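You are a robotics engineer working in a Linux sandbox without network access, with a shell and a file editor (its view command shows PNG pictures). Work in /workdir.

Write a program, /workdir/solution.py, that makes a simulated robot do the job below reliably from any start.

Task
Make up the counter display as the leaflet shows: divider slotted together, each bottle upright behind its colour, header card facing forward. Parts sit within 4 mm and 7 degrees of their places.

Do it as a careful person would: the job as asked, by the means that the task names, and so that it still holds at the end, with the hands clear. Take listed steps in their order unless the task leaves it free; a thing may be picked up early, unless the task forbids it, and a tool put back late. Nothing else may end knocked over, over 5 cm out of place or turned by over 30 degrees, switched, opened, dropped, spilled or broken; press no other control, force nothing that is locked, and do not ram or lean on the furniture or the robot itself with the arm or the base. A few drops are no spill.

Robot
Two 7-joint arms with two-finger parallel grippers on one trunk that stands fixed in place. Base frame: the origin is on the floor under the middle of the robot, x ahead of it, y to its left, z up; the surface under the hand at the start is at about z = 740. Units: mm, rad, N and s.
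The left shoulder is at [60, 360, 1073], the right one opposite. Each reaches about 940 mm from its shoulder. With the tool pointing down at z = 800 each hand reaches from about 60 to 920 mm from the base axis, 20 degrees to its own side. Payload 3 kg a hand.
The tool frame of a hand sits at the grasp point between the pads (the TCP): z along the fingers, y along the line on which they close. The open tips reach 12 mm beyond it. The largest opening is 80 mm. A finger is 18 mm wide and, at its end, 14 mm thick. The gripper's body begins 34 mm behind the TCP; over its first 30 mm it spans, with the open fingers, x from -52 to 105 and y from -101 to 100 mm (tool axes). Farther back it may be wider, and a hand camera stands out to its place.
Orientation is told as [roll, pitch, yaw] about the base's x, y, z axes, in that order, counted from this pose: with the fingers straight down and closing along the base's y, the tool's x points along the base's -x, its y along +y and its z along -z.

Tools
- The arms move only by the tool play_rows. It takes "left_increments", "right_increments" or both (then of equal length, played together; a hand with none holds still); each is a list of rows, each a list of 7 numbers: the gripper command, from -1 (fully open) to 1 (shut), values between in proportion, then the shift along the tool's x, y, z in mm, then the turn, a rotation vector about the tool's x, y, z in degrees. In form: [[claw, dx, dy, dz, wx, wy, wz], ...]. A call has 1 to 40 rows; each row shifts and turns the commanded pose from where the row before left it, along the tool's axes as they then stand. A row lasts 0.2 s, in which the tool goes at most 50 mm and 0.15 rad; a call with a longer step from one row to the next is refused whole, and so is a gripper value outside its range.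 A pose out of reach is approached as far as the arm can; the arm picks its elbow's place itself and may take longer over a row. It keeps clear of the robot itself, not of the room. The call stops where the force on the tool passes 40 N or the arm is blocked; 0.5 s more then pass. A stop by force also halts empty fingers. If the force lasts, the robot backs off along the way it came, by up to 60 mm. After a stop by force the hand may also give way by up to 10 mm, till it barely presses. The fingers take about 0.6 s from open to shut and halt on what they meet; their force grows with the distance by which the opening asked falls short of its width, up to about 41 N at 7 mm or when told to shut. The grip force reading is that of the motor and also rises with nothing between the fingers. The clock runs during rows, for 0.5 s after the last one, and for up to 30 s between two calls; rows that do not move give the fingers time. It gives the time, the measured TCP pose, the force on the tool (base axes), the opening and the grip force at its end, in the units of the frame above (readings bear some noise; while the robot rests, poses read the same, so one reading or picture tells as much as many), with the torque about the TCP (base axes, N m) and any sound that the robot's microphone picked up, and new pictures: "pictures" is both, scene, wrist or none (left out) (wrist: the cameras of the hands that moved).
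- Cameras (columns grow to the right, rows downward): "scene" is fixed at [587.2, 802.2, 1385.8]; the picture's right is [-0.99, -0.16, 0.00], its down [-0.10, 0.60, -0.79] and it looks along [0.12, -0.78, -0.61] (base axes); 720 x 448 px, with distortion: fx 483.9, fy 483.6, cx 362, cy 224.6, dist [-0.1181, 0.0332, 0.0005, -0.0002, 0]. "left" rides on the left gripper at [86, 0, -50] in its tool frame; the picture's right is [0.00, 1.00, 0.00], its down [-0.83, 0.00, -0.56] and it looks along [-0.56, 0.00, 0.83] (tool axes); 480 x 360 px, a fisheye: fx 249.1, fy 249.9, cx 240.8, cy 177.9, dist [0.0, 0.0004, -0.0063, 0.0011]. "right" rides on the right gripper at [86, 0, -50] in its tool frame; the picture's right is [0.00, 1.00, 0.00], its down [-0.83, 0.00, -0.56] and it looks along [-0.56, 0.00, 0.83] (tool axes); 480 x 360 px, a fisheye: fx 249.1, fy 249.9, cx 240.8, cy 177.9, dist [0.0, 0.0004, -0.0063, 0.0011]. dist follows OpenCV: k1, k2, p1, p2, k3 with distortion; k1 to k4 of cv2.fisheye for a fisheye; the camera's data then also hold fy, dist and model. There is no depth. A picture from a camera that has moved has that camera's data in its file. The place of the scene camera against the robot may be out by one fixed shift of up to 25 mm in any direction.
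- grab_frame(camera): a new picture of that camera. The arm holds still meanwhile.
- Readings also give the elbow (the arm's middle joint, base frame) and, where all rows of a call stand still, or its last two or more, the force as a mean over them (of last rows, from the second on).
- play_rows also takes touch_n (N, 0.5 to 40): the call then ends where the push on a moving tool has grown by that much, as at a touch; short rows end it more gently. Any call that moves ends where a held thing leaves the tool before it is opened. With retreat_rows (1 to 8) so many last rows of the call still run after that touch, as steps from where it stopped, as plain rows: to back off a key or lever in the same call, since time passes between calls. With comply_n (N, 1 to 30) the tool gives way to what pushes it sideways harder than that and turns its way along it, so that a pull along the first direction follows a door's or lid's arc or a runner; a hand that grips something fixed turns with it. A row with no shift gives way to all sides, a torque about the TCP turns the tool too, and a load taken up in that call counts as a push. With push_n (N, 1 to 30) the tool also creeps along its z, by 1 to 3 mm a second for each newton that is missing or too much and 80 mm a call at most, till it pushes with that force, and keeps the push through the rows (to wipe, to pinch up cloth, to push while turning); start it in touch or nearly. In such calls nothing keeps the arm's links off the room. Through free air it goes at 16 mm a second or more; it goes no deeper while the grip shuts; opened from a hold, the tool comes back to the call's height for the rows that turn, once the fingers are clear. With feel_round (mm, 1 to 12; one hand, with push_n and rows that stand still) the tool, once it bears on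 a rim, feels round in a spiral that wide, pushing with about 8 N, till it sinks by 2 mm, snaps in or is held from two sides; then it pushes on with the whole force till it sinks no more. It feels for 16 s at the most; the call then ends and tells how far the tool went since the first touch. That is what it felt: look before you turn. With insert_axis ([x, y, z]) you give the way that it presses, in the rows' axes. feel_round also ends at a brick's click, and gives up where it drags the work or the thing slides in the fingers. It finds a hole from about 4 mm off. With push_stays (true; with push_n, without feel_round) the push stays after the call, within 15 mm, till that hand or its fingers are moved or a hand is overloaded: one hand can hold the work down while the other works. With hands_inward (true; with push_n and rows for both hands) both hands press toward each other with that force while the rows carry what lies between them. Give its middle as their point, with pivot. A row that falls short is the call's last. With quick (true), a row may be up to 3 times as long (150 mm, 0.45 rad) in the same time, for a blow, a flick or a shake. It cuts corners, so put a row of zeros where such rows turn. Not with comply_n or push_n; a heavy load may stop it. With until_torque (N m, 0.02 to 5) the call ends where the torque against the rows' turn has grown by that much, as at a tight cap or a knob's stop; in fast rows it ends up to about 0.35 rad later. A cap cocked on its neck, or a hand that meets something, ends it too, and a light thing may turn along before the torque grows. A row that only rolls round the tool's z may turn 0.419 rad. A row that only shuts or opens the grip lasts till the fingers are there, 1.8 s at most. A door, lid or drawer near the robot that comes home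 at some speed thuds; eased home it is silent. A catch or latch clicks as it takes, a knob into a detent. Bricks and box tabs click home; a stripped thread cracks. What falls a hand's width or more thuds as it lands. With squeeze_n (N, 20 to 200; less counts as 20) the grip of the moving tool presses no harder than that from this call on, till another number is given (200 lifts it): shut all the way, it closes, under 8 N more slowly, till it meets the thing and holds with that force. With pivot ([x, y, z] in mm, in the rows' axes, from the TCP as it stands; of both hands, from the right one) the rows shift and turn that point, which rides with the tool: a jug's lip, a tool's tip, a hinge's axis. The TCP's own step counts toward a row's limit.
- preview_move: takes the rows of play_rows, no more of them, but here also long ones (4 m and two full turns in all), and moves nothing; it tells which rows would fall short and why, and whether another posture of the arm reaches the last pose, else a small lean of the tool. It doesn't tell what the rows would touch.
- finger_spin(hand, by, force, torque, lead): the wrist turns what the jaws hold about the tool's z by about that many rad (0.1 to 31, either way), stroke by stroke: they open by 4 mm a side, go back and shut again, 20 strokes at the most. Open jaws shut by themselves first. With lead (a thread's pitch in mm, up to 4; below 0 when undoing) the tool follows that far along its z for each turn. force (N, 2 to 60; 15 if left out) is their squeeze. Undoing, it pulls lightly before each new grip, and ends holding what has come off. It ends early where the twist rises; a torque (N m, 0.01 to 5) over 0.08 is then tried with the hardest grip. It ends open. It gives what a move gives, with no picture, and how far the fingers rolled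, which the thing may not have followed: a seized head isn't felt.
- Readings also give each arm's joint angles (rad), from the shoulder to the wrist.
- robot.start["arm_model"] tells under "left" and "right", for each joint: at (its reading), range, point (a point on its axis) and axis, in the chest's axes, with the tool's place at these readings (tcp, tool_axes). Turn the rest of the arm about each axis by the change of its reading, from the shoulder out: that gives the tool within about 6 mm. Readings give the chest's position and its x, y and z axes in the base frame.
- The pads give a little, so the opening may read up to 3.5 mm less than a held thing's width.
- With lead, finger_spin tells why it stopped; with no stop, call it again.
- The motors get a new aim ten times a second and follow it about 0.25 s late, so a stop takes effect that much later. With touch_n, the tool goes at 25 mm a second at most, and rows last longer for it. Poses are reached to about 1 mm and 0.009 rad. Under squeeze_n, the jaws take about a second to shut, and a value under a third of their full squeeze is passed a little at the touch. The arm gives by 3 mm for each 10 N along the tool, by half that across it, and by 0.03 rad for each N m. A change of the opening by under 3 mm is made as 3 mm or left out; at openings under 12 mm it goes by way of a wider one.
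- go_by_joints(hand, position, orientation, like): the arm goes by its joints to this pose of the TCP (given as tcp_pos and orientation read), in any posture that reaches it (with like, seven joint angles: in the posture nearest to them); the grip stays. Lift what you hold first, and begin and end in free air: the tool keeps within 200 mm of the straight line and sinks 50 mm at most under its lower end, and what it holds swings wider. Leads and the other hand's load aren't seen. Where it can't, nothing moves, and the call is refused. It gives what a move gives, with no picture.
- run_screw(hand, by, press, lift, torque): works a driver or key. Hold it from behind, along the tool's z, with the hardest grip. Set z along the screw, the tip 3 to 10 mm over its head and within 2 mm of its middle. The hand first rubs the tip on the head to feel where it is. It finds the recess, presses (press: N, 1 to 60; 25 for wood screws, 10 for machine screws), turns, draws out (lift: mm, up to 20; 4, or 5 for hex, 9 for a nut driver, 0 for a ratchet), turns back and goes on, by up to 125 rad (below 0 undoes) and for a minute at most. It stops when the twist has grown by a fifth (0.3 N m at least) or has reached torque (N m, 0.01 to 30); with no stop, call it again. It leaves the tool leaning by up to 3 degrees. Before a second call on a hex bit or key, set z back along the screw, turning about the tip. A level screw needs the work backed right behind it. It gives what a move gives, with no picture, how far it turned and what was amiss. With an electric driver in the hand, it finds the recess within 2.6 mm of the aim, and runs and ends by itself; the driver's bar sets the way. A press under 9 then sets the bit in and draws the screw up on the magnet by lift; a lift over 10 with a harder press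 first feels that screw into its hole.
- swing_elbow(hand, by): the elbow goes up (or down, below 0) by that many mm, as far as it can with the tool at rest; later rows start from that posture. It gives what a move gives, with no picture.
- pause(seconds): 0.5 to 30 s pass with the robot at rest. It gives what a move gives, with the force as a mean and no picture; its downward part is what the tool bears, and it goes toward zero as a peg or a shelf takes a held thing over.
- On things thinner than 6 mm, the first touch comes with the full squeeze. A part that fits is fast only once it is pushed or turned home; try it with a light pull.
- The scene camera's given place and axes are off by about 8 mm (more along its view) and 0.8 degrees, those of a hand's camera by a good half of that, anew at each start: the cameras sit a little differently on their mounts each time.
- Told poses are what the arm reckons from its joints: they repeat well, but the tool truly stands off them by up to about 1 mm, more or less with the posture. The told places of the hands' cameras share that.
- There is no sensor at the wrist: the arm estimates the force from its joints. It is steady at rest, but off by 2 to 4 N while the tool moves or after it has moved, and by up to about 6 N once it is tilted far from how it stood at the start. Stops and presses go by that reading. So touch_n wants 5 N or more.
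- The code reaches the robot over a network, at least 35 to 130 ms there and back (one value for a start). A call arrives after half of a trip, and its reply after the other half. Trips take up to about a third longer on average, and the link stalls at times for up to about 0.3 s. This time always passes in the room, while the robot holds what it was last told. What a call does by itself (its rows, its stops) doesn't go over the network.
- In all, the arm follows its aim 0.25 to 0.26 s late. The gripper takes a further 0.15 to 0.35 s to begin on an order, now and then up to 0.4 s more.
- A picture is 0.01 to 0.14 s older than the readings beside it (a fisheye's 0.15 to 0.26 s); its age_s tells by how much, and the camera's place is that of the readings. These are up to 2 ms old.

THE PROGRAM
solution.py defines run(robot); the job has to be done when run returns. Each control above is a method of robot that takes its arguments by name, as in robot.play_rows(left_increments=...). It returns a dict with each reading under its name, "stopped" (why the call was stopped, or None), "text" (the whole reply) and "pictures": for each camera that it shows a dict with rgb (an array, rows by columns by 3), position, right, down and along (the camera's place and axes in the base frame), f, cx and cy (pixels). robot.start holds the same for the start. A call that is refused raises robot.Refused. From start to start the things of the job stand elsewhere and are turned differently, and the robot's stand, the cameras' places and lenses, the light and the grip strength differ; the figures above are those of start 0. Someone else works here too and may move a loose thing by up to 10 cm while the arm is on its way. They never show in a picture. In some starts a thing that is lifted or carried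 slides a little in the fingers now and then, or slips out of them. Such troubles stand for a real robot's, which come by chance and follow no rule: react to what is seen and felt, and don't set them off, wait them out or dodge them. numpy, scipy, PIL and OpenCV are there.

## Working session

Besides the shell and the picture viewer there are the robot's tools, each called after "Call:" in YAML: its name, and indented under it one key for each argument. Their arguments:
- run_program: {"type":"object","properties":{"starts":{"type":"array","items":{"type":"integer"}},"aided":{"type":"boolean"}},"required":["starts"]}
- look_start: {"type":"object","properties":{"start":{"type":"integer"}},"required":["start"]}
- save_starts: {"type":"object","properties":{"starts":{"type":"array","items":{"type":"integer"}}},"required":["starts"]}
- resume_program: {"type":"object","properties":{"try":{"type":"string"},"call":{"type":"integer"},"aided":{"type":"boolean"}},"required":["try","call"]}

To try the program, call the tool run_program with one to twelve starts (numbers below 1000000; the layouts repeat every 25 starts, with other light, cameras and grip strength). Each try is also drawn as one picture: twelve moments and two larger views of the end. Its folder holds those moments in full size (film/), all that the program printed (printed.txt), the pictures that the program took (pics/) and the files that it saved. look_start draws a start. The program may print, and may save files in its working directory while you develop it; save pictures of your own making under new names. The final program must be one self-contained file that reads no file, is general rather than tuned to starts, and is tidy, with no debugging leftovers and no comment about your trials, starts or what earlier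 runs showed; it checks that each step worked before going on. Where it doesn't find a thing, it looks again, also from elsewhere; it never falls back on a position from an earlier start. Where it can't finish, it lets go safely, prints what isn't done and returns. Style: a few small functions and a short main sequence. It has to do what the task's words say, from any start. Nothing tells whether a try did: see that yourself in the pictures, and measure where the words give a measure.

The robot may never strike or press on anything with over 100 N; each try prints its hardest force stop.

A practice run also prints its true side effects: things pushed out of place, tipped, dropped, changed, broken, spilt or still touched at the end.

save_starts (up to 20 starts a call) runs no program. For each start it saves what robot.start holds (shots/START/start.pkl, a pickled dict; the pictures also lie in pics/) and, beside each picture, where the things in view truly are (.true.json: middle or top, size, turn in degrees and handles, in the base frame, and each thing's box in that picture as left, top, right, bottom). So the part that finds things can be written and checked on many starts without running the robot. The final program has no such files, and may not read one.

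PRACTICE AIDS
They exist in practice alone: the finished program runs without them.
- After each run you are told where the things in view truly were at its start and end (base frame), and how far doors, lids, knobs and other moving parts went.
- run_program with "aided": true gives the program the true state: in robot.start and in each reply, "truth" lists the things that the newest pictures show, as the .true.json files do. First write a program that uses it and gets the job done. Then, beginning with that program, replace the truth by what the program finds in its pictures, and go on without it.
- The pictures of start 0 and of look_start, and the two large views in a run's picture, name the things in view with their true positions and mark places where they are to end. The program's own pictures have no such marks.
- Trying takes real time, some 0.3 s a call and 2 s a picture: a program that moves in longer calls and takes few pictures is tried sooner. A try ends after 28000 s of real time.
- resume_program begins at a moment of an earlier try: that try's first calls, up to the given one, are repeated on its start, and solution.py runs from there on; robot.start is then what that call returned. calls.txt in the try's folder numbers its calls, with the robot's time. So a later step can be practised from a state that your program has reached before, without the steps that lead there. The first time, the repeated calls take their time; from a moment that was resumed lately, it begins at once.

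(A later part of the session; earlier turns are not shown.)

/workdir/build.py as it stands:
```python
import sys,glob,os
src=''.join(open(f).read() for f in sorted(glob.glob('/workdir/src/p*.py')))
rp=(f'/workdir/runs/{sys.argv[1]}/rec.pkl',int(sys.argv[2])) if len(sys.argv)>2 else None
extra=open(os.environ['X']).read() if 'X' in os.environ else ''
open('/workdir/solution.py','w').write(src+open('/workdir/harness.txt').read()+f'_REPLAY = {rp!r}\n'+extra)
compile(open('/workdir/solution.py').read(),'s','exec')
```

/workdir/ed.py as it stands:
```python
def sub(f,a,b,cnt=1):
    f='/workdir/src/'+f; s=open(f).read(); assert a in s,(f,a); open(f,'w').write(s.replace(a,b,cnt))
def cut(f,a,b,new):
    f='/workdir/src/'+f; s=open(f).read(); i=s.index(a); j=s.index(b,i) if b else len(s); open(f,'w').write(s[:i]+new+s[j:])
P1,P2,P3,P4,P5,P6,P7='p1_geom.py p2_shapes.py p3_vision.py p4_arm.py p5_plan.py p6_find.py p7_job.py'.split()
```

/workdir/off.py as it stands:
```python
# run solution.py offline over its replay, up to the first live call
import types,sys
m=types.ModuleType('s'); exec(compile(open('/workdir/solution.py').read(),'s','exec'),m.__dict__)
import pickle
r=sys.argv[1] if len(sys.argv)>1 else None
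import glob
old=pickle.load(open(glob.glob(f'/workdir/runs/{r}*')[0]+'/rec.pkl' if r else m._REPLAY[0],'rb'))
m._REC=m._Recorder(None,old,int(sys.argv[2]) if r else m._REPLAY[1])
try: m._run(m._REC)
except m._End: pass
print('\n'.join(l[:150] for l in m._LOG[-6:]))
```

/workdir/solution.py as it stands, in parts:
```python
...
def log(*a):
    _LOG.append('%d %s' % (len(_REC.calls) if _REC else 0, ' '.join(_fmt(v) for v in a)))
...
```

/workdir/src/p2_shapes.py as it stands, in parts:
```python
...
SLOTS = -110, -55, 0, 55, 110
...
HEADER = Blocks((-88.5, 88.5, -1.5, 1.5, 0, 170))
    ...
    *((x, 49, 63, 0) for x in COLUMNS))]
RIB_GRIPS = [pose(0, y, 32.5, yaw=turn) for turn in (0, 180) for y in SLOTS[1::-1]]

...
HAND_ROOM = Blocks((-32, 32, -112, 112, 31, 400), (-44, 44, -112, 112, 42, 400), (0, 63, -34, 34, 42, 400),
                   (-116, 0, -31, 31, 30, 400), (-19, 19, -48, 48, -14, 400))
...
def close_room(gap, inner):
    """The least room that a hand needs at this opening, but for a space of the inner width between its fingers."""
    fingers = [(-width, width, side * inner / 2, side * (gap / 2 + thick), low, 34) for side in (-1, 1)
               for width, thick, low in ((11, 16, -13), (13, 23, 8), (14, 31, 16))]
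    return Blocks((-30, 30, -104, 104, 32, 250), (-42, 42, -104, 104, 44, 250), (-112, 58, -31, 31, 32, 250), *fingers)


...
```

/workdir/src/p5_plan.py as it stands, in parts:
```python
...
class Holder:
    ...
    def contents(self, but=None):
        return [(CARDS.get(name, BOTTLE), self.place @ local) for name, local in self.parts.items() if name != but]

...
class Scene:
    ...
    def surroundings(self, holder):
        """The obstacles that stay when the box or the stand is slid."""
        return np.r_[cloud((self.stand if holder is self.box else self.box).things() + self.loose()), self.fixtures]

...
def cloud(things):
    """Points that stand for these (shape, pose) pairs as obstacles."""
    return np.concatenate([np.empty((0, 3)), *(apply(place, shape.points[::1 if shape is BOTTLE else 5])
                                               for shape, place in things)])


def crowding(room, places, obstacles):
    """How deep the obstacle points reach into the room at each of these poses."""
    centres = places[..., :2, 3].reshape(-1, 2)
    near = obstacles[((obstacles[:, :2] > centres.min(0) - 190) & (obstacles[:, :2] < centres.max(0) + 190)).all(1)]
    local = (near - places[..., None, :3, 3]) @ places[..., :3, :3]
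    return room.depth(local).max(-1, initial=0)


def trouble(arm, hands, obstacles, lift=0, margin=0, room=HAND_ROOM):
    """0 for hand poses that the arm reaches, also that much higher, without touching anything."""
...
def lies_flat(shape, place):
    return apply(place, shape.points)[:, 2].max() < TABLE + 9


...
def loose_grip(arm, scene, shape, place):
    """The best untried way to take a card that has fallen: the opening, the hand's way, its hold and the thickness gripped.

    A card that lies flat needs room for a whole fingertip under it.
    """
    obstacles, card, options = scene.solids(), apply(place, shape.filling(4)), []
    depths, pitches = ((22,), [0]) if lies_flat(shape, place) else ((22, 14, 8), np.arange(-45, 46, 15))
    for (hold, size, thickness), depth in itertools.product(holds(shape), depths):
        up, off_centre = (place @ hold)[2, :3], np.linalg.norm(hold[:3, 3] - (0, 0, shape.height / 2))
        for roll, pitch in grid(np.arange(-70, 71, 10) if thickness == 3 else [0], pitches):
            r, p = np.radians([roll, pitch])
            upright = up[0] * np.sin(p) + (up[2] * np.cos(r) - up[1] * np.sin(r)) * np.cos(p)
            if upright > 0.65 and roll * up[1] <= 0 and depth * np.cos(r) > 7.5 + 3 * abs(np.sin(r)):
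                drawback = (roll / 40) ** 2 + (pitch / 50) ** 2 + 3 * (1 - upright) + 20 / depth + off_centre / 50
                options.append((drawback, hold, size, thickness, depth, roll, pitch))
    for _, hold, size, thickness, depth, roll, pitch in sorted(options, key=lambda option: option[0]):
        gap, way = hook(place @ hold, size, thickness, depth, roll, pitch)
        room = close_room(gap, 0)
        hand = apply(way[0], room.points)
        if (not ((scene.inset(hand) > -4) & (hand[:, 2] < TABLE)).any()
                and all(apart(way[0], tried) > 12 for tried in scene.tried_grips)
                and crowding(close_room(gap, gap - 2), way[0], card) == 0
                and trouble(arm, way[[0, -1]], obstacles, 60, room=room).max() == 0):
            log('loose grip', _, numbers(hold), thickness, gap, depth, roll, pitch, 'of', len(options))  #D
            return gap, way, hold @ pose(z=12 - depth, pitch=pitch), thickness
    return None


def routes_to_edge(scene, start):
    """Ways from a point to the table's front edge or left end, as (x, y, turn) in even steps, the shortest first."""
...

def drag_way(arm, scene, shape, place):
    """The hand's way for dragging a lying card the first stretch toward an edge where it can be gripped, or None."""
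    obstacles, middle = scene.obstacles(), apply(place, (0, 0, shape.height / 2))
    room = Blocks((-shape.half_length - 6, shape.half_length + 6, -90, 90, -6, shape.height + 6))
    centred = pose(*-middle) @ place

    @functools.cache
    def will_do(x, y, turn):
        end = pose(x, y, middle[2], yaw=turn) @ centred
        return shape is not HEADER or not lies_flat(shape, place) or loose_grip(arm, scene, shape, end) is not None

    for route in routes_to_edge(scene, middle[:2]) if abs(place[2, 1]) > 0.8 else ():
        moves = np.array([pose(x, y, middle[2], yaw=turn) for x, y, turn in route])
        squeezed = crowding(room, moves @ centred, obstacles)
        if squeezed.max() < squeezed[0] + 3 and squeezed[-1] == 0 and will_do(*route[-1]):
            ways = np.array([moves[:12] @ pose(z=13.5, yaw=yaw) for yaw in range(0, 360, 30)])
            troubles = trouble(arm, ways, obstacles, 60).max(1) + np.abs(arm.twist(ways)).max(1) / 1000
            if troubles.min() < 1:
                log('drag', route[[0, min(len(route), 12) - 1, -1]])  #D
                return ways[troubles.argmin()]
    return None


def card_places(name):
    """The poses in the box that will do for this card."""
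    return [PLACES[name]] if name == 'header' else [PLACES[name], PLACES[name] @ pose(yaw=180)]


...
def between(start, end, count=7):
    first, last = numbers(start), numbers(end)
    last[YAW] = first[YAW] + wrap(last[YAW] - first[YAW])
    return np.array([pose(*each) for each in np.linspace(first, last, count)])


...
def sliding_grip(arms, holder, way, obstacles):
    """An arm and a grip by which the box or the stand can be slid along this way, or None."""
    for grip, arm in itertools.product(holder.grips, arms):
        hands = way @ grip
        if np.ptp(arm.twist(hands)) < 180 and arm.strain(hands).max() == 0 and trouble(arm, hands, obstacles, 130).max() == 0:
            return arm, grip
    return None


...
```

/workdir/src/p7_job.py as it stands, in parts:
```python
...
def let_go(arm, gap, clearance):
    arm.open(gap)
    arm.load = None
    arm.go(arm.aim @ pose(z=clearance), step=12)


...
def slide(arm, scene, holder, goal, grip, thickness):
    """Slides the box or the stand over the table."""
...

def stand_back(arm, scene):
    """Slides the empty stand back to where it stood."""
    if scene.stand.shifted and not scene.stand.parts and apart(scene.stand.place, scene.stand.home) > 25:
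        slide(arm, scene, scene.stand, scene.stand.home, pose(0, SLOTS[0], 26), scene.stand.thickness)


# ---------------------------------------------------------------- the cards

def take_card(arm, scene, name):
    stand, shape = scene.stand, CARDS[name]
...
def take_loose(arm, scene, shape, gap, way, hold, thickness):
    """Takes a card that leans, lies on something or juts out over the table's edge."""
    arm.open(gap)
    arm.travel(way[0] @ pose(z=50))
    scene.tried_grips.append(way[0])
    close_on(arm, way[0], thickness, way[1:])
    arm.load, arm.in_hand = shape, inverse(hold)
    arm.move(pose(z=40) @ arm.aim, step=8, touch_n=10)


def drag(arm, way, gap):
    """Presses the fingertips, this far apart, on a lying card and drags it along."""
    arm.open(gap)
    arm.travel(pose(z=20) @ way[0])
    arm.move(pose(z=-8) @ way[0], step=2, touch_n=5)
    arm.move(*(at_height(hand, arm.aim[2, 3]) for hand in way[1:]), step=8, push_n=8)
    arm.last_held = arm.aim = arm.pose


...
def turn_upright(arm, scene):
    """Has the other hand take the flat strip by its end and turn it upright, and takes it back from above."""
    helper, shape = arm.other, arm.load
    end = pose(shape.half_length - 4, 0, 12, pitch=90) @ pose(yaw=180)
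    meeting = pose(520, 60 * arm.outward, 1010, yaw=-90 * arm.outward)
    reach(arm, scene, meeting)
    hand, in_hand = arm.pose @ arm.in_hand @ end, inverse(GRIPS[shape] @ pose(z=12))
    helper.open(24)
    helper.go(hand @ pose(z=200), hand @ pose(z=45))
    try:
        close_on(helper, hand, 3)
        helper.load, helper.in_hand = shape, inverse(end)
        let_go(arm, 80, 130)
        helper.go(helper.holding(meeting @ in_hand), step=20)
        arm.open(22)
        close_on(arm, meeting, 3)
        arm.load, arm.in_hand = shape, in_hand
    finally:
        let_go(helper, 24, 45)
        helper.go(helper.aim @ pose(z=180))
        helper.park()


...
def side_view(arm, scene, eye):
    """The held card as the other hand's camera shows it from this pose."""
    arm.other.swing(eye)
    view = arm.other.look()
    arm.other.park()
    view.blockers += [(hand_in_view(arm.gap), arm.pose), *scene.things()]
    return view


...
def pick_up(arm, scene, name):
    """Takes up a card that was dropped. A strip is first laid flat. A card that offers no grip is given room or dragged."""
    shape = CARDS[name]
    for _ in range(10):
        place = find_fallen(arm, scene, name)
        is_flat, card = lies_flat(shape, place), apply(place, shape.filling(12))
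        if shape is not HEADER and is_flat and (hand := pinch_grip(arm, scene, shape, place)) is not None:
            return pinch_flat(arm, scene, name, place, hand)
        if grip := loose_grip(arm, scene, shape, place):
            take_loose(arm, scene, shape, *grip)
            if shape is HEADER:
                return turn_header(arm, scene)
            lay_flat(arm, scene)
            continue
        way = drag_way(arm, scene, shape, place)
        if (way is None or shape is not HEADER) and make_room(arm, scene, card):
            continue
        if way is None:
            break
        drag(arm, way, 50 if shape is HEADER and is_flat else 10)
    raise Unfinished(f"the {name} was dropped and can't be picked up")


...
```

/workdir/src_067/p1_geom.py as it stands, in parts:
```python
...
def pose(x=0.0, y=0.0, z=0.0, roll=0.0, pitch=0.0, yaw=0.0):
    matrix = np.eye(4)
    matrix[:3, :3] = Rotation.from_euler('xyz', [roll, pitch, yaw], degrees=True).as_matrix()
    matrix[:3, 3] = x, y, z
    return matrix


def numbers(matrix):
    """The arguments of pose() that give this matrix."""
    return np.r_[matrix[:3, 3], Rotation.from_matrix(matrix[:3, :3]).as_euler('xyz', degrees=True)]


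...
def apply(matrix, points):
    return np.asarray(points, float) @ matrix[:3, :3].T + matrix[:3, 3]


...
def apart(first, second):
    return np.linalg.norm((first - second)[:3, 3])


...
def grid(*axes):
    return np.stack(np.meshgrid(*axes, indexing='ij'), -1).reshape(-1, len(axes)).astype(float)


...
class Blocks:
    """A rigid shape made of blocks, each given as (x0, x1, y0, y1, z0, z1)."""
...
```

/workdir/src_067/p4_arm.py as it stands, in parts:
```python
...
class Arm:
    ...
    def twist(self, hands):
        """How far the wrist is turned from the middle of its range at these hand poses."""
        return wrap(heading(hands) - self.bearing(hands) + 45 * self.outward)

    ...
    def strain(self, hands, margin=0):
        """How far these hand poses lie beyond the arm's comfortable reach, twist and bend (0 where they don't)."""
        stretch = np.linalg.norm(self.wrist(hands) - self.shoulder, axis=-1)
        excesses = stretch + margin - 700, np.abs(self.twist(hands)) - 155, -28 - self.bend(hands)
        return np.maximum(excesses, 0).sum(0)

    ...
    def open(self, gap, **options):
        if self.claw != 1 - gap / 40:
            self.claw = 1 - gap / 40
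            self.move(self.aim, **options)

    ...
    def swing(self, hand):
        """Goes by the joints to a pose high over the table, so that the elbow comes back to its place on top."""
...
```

View /workdir/v/a.png

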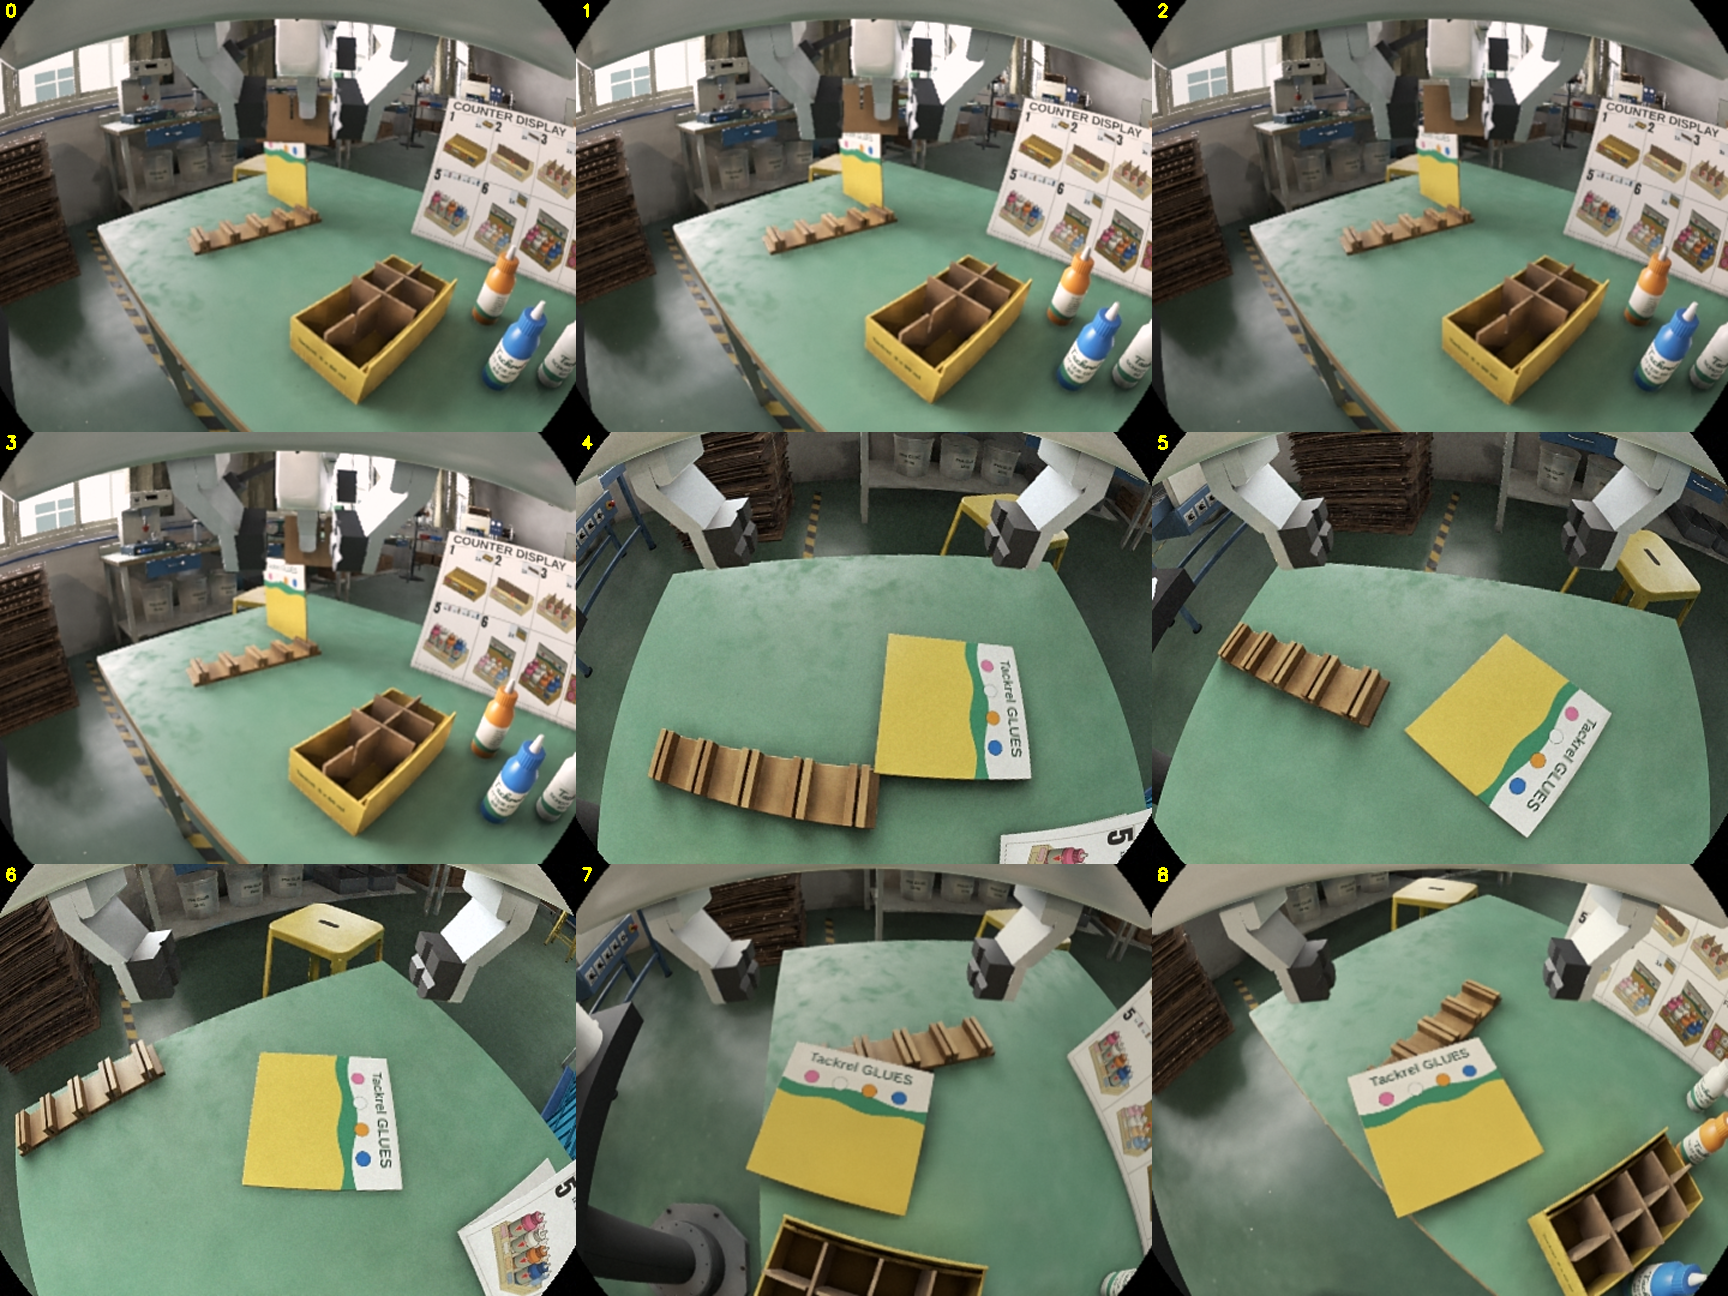

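```bash
cd /workdir && cat > e.py <<'E'
from ed import *
sub(P7,"        let_go(helper, 24, 45)\n","        let_go(helper, 24, 45)\n")
sub(P7,"    arm.other.swing(eye)\n","    arm.other.open(80)\n    arm.other.swing(eye)\n")
sub(P2,"RIB_GRIPS = [pose(0, y, 32.5, yaw=turn) for turn in (0, 180) for y in SLOTS[1::-1]]","RIB_GRIPS = [pose(0, y, 32.5, yaw=turn) for turn in (0, 180) for y in sorted(SLOTS, key=abs)]")
sub(P5,'''    for grip, arm in itertools.product(holder.grips, arms):
        hands = way @ grip
        if np.ptp(arm.twist(hands)) < 180 and arm.strain(hands).max() == 0 and trouble(arm, hands, obstacles, 130).max() == 0:
''','''    tall = cloud([thing for thing in holder.contents() if thing[0] is HEADER])
    for grip, arm in itertools.product(holder.grips, arms):
        hands = way @ grip
        if (np.ptp(arm.twist(hands)) < 180 and arm.strain(hands).max() == crowding(HAND_ROOM, hands[0], tall) == 0
                and trouble(arm, hands, obstacles, 130).max() == 0):
''')
cut(P7,'def stand_back(','# -----','''def stand_back(arm, scene):
    """Slides the stand back to where it stood, once all the cards are in the box."""
    stand = scene.stand
    if stand.shifted and 'header' in scene.box.parts and apart(stand.place, stand.home) > 25:
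        _, grip = sliding_grip([arm], stand, between(stand.place, stand.home), scene.surroundings(stand)) or (arm, RIB_GRIPS[0])
        slide(arm, scene, stand, stand.home, grip, stand.thickness)


''')
cut(P5,'def drag_way(','def card_places','''def presses(arm, shape, place, obstacles, room):
    """The hand poses that can press on a lying card, the best first: upright on its middle, else aslant and nearer an edge."""
    x, z = max(shape.half_length - 40, 0), shape.height / 2
    options = grid(np.unique([-x, 0, x]), (-45, 0, 45) if shape is HEADER else [0], (0, 20, 35), range(0, 360, 30))
    hands = np.array([pose(*apply(place, (along, 0, z + up))) @ pose(z=14, yaw=yaw) @ pose(pitch=lean)
                      for along, up, lean, yaw in options])
    hands = hands[(np.hypot(*options.T[:2]) + 2 * options[:, 2] + np.abs(arm.twist(hands)) / 10).argsort()]
    return hands[trouble(arm, hands, obstacles, 60, room=room) == 0]


def drag_way(arm, scene, shape, place, gap):
    """The hand's way for dragging a lying card the first stretch toward an edge where it can be gripped, or None."""
    obstacles, middle, hand_room = scene.obstacles(), apply(place, (0, 0, shape.height / 2)), close_room(gap + 8, 0)
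    room = Blocks((-shape.half_length - 6, shape.half_length + 6, -90, 90, -6, shape.height + 6))
    centred, hands = pose(*-middle) @ place, pose(*-middle) @ presses(arm, shape, place, obstacles, hand_room)

    @functools.cache
    def will_do(x, y, turn):
        end = pose(x, y, middle[2], yaw=turn) @ centred
        return shape is not HEADER or not lies_flat(shape, place) or loose_grip(arm, scene, shape, end) is not None

    for route in routes_to_edge(scene, middle[:2]) if len(hands) and abs(place[2, 1]) > 0.8 else ():
        moves = np.array([pose(x, y, middle[2], yaw=turn) for x, y, turn in route])
        squeezed = crowding(room, moves @ centred, obstacles)
        if squeezed.max() < squeezed[0] + 3 and squeezed[-1] == 0 and will_do(*route[-1]):
            ways = moves[:12] @ hands[:, None]
            for way in ways[arm.strain(ways).max(1) == 0][:10]:
                if np.ptp(arm.twist(way)) < 180 and trouble(arm, way, obstacles, 60, room=hand_room).max() == 0:
                    log('drag', route[[0, min(len(route), 12) - 1, -1]], numbers(way[0]))  #D
                    return way
    return None


''')
sub(P7,'''        way = drag_way(arm, scene, shape, place)
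''','''        gap = 50 if shape is HEADER and is_flat else 10
        way = drag_way(arm, scene, shape, place, gap)
''')
sub(P7,"drag(arm, way, 50 if shape is HEADER and is_flat else 10)","drag(arm, way, gap)")
sub(P5,"            log('loose grip', _, numbers(hold), thickness, gap, depth, roll, pitch, 'of', len(options))  #D\n","")
sub(P7,"    scene.tried_grips.append(way[0])\n","    scene.tried_grips.append(way[0])\n    log('loose grip', numbers(hold), numbers(way[0]), thickness, gap)  #D\n")
E
python e.py; grep -n "" runs/068_start240/calls.txt | sed -n 656,660p | cut -c1-150; ./inj 068_start240 658 "_LIMIT=0" xh.txt xc.txt && python off.py
```

```text
656:656 1004.2 s pause
657:657 1004.3 s grab_frame
658:658 1006.5 s play_rows
659:659 1007.3 s play_rows
660:660 1008.6 s play_rows
068_start240 658
0 edge 472.00 517.90
```

Call:
resume_program:
  try: "068_start240"
  call: 658

```text
start 240: the program ran to its end; ended at 1355 s after 167 calls; force stops 0; side effects: none; picture: runs/069_start240/film.png
truly, at the start (base frame, mm): counter box middle [606.0, -11.0, 771.0], turned -138.0 degrees; long divider strip middle [769.0, 160.0, 777.0], turned -99.0 degrees; short divider strip middle [606.0, 186.0, 777.0], turned -99.0 degrees; short divider strip middle [660.0, 177.0, 777.0], turned -99.0 degrees; short divider strip middle [714.0, 169.0, 777.0], turned -99.0 degrees; header card middle [821.0, 152.0, 833.0], turned -99.0 degrees; blue display bottle middle [591.0, -266.0, 797.0], turned -118.0 degrees; white display bottle middle [600.0, -389.0, 797.0], turned -5.0 degrees; pink display bottle middle [522.0, -358.0, 797.0], turned -64.0 degrees; orange display bottle middle [771.0, -181.0, 797.0], turned -106.0 degrees; blue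 display bottle middle [590.0, -474.0, 797.0], turned -92.0 degrees; white display bottle middle [704.0, -173.0, 797.0], turned -104.0 degrees; orange display bottle middle [823.0, -336.0, 797.0], turned -122.0 degrees; pink display bottle middle [818.0, -484.0, 797.0], turned -44.0 degrees; strip stand middle [714.0, 169.0, 752.0], turned -99.0 degrees; purple display bottle middle [675.0, -382.0, 797.0], turned -67.0 degrees
truly, at the end (base frame, mm): counter box middle [636.0, -63.0, 771.0], turned -121.0 degrees; long divider strip middle [632.0, -61.0, 773.0], turned -121.0 degrees; short divider strip middle [632.0, -62.0, 773.0], turned -31.0 degrees; short divider strip middle [656.0, -23.0, 773.0], turned -31.0 degrees; short divider strip middle [609.0, -100.0, 773.0], turned 148.0 degrees; header card middle [675.0, -88.0, 829.0], turned -121.0 degrees; blue display bottle middle [591.0, -266.0, 797.0], turned -118.0 degrees; white display bottle middle [600.0, -389.0, 797.0], turned -5.0 degrees; pink display bottle middle [522.0, -358.0, 797.0], turned -64.0 degrees; orange display bottle middle [771.0, -181.0, 797.0], turned -106.0 degrees; blue display bottle middle [590.0, -474.0, 797.0], turned -92.0 degrees; white display bottle middle [704.0, -173.0, 797.0], turned -104.0 degrees; orange display bottle middle [823.0, -336.0, 797.0], turned -122.0 degrees; pink display bottle middle [818.0, -484.0, 797.0], turned -44.0 degrees; purple display bottle middle [675.0, -382.0, 797.0], turned -67.0 degrees
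Not in the display: 8 of the bottles.
```

```bash
cd /workdir && W=170 ./sm 069; ./inj 068_start243 792 "_LIMIT=0" xh.txt xc.txt && python off.py
```

```text
== 069_start240
699 drag [923.4 249.9 0.00 858.6 449.6 0.00 837.0 482.9 0.00] [879.0 257.1 758.5 0.0 20.0 -150.0]
737 drag [864.9 412.9 0.00 837.0 482.9 0.00 837.0 482.9 0.00] [820.6 420.7 753.5 0.0 0.0 -30.0]
778 loose grip [-70.8 0.0 10.0 180.0 0.0 180.0] [787.4 557.5 744.4 -40.9 -0.2 80.0] 3 48
789 quarters -2 [0.59 0.20 -0.34 -0.12]
825 cpu 110.43
068_start243 792
0 edge 520.00 568.79
```

Call:
resume_program:
  try: "068_start243"
  call: 792

```text
start 243: the program ran to its end; ended at 1640 s after 190 calls; force stops 0; side effects: none; picture: runs/070_start243/film.png
truly, at the start (base frame, mm): counter box middle [782.0, 11.0, 771.0], turned -24.0 degrees; long divider strip middle [836.0, 267.0, 777.0], turned -82.0 degrees; short divider strip middle [673.0, 246.0, 777.0], turned -82.0 degrees; short divider strip middle [727.0, 253.0, 777.0], turned -82.0 degrees; short divider strip middle [782.0, 260.0, 777.0], turned -82.0 degrees; header card middle [889.0, 274.0, 833.0], turned -82.0 degrees; blue display bottle middle [620.0, -146.0, 797.0], turned -117.0 degrees; white display bottle middle [598.0, -327.0, 797.0], turned 13.0 degrees; pink display bottle middle [759.0, -483.0, 797.0], turned -88.0 degrees; orange display bottle middle [809.0, -131.0, 797.0], turned -72.0 degrees; blue display bottle middle [609.0, -411.0, 797.0], turned 14.0 degrees; white display bottle middle [914.0, -121.0, 797.0], turned -114.0 degrees; orange display bottle middle [849.0, -275.0, 797.0], turned -96.0 degrees; pink display bottle middle [929.0, -372.0, 797.0], turned -42.0 degrees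; purple display bottle middle [725.0, -332.0, 797.0], turned -67.0 degrees; strip stand middle [782.0, 260.0, 752.0], turned -82.0 degrees
truly, at the end (base frame, mm): counter box middle [626.0, -33.0, 771.0], turned -23.0 degrees; long divider strip middle [624.0, -36.0, 773.0], turned -23.0 degrees; short divider strip middle [625.0, -36.0, 773.0], turned 66.0 degrees; short divider strip middle [583.0, -19.0, 773.0], turned 68.0 degrees; short divider strip middle [666.0, -54.0, 773.0], turned -112.0 degrees; header card middle [644.0, 8.0, 829.0], turned -23.0 degrees; blue display bottle middle [620.0, -146.0, 797.0], turned -117.0 degrees; white display bottle middle [598.0, -327.0, 797.0], turned 13.0 degrees; pink display bottle middle [759.0, -483.0, 797.0], turned -88.0 degrees; orange display bottle middle [809.0, -131.0, 797.0], turned -72.0 degrees; blue display bottle middle [609.0, -411.0, 797.0], turned 14.0 degrees; white display bottle middle [914.0, -121.0, 797.0], turned -114.0 degrees; orange display bottle middle [849.0, -275.0, 797.0], turned -96.0 degrees; pink display bottle middle [929.0, -372.0, 797.0], turned -42.0 degrees
Not in the display: 8 of the bottles.
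```

```bash
cd /workdir && W=170 ./sm 070; grep -h " confirm stand" runs/070*/log.txt | tail -2; cp -r src src_071; python build.py
```

```text
== 070_start243
822 retreat stand -12.00 [0.0 140.0] 135.31 0.17
875 drag [615.6 223.4 0.00 555.0 243.8 0.00 555.0 243.8 0.00] [615.6 223.4 755.0 0.0 0.0 -60.0]
915 loose grip [-47.2 0.0 10.0 180.0 0.0 180.0] [485.0 209.7 745.3 -40.6 0.0 151.0] 3 48
926 quarters -2 [1.2 0.30 -0.09 0.19]
982 cpu 139.02
971 confirm stand [709.8 389.9 -94.3] moved [1.3 0.3 0.1] 0.98
980 confirm stand [777.3 261.6 -82.7] moved [-1.6 -1.7 -0.2] 0.97
```

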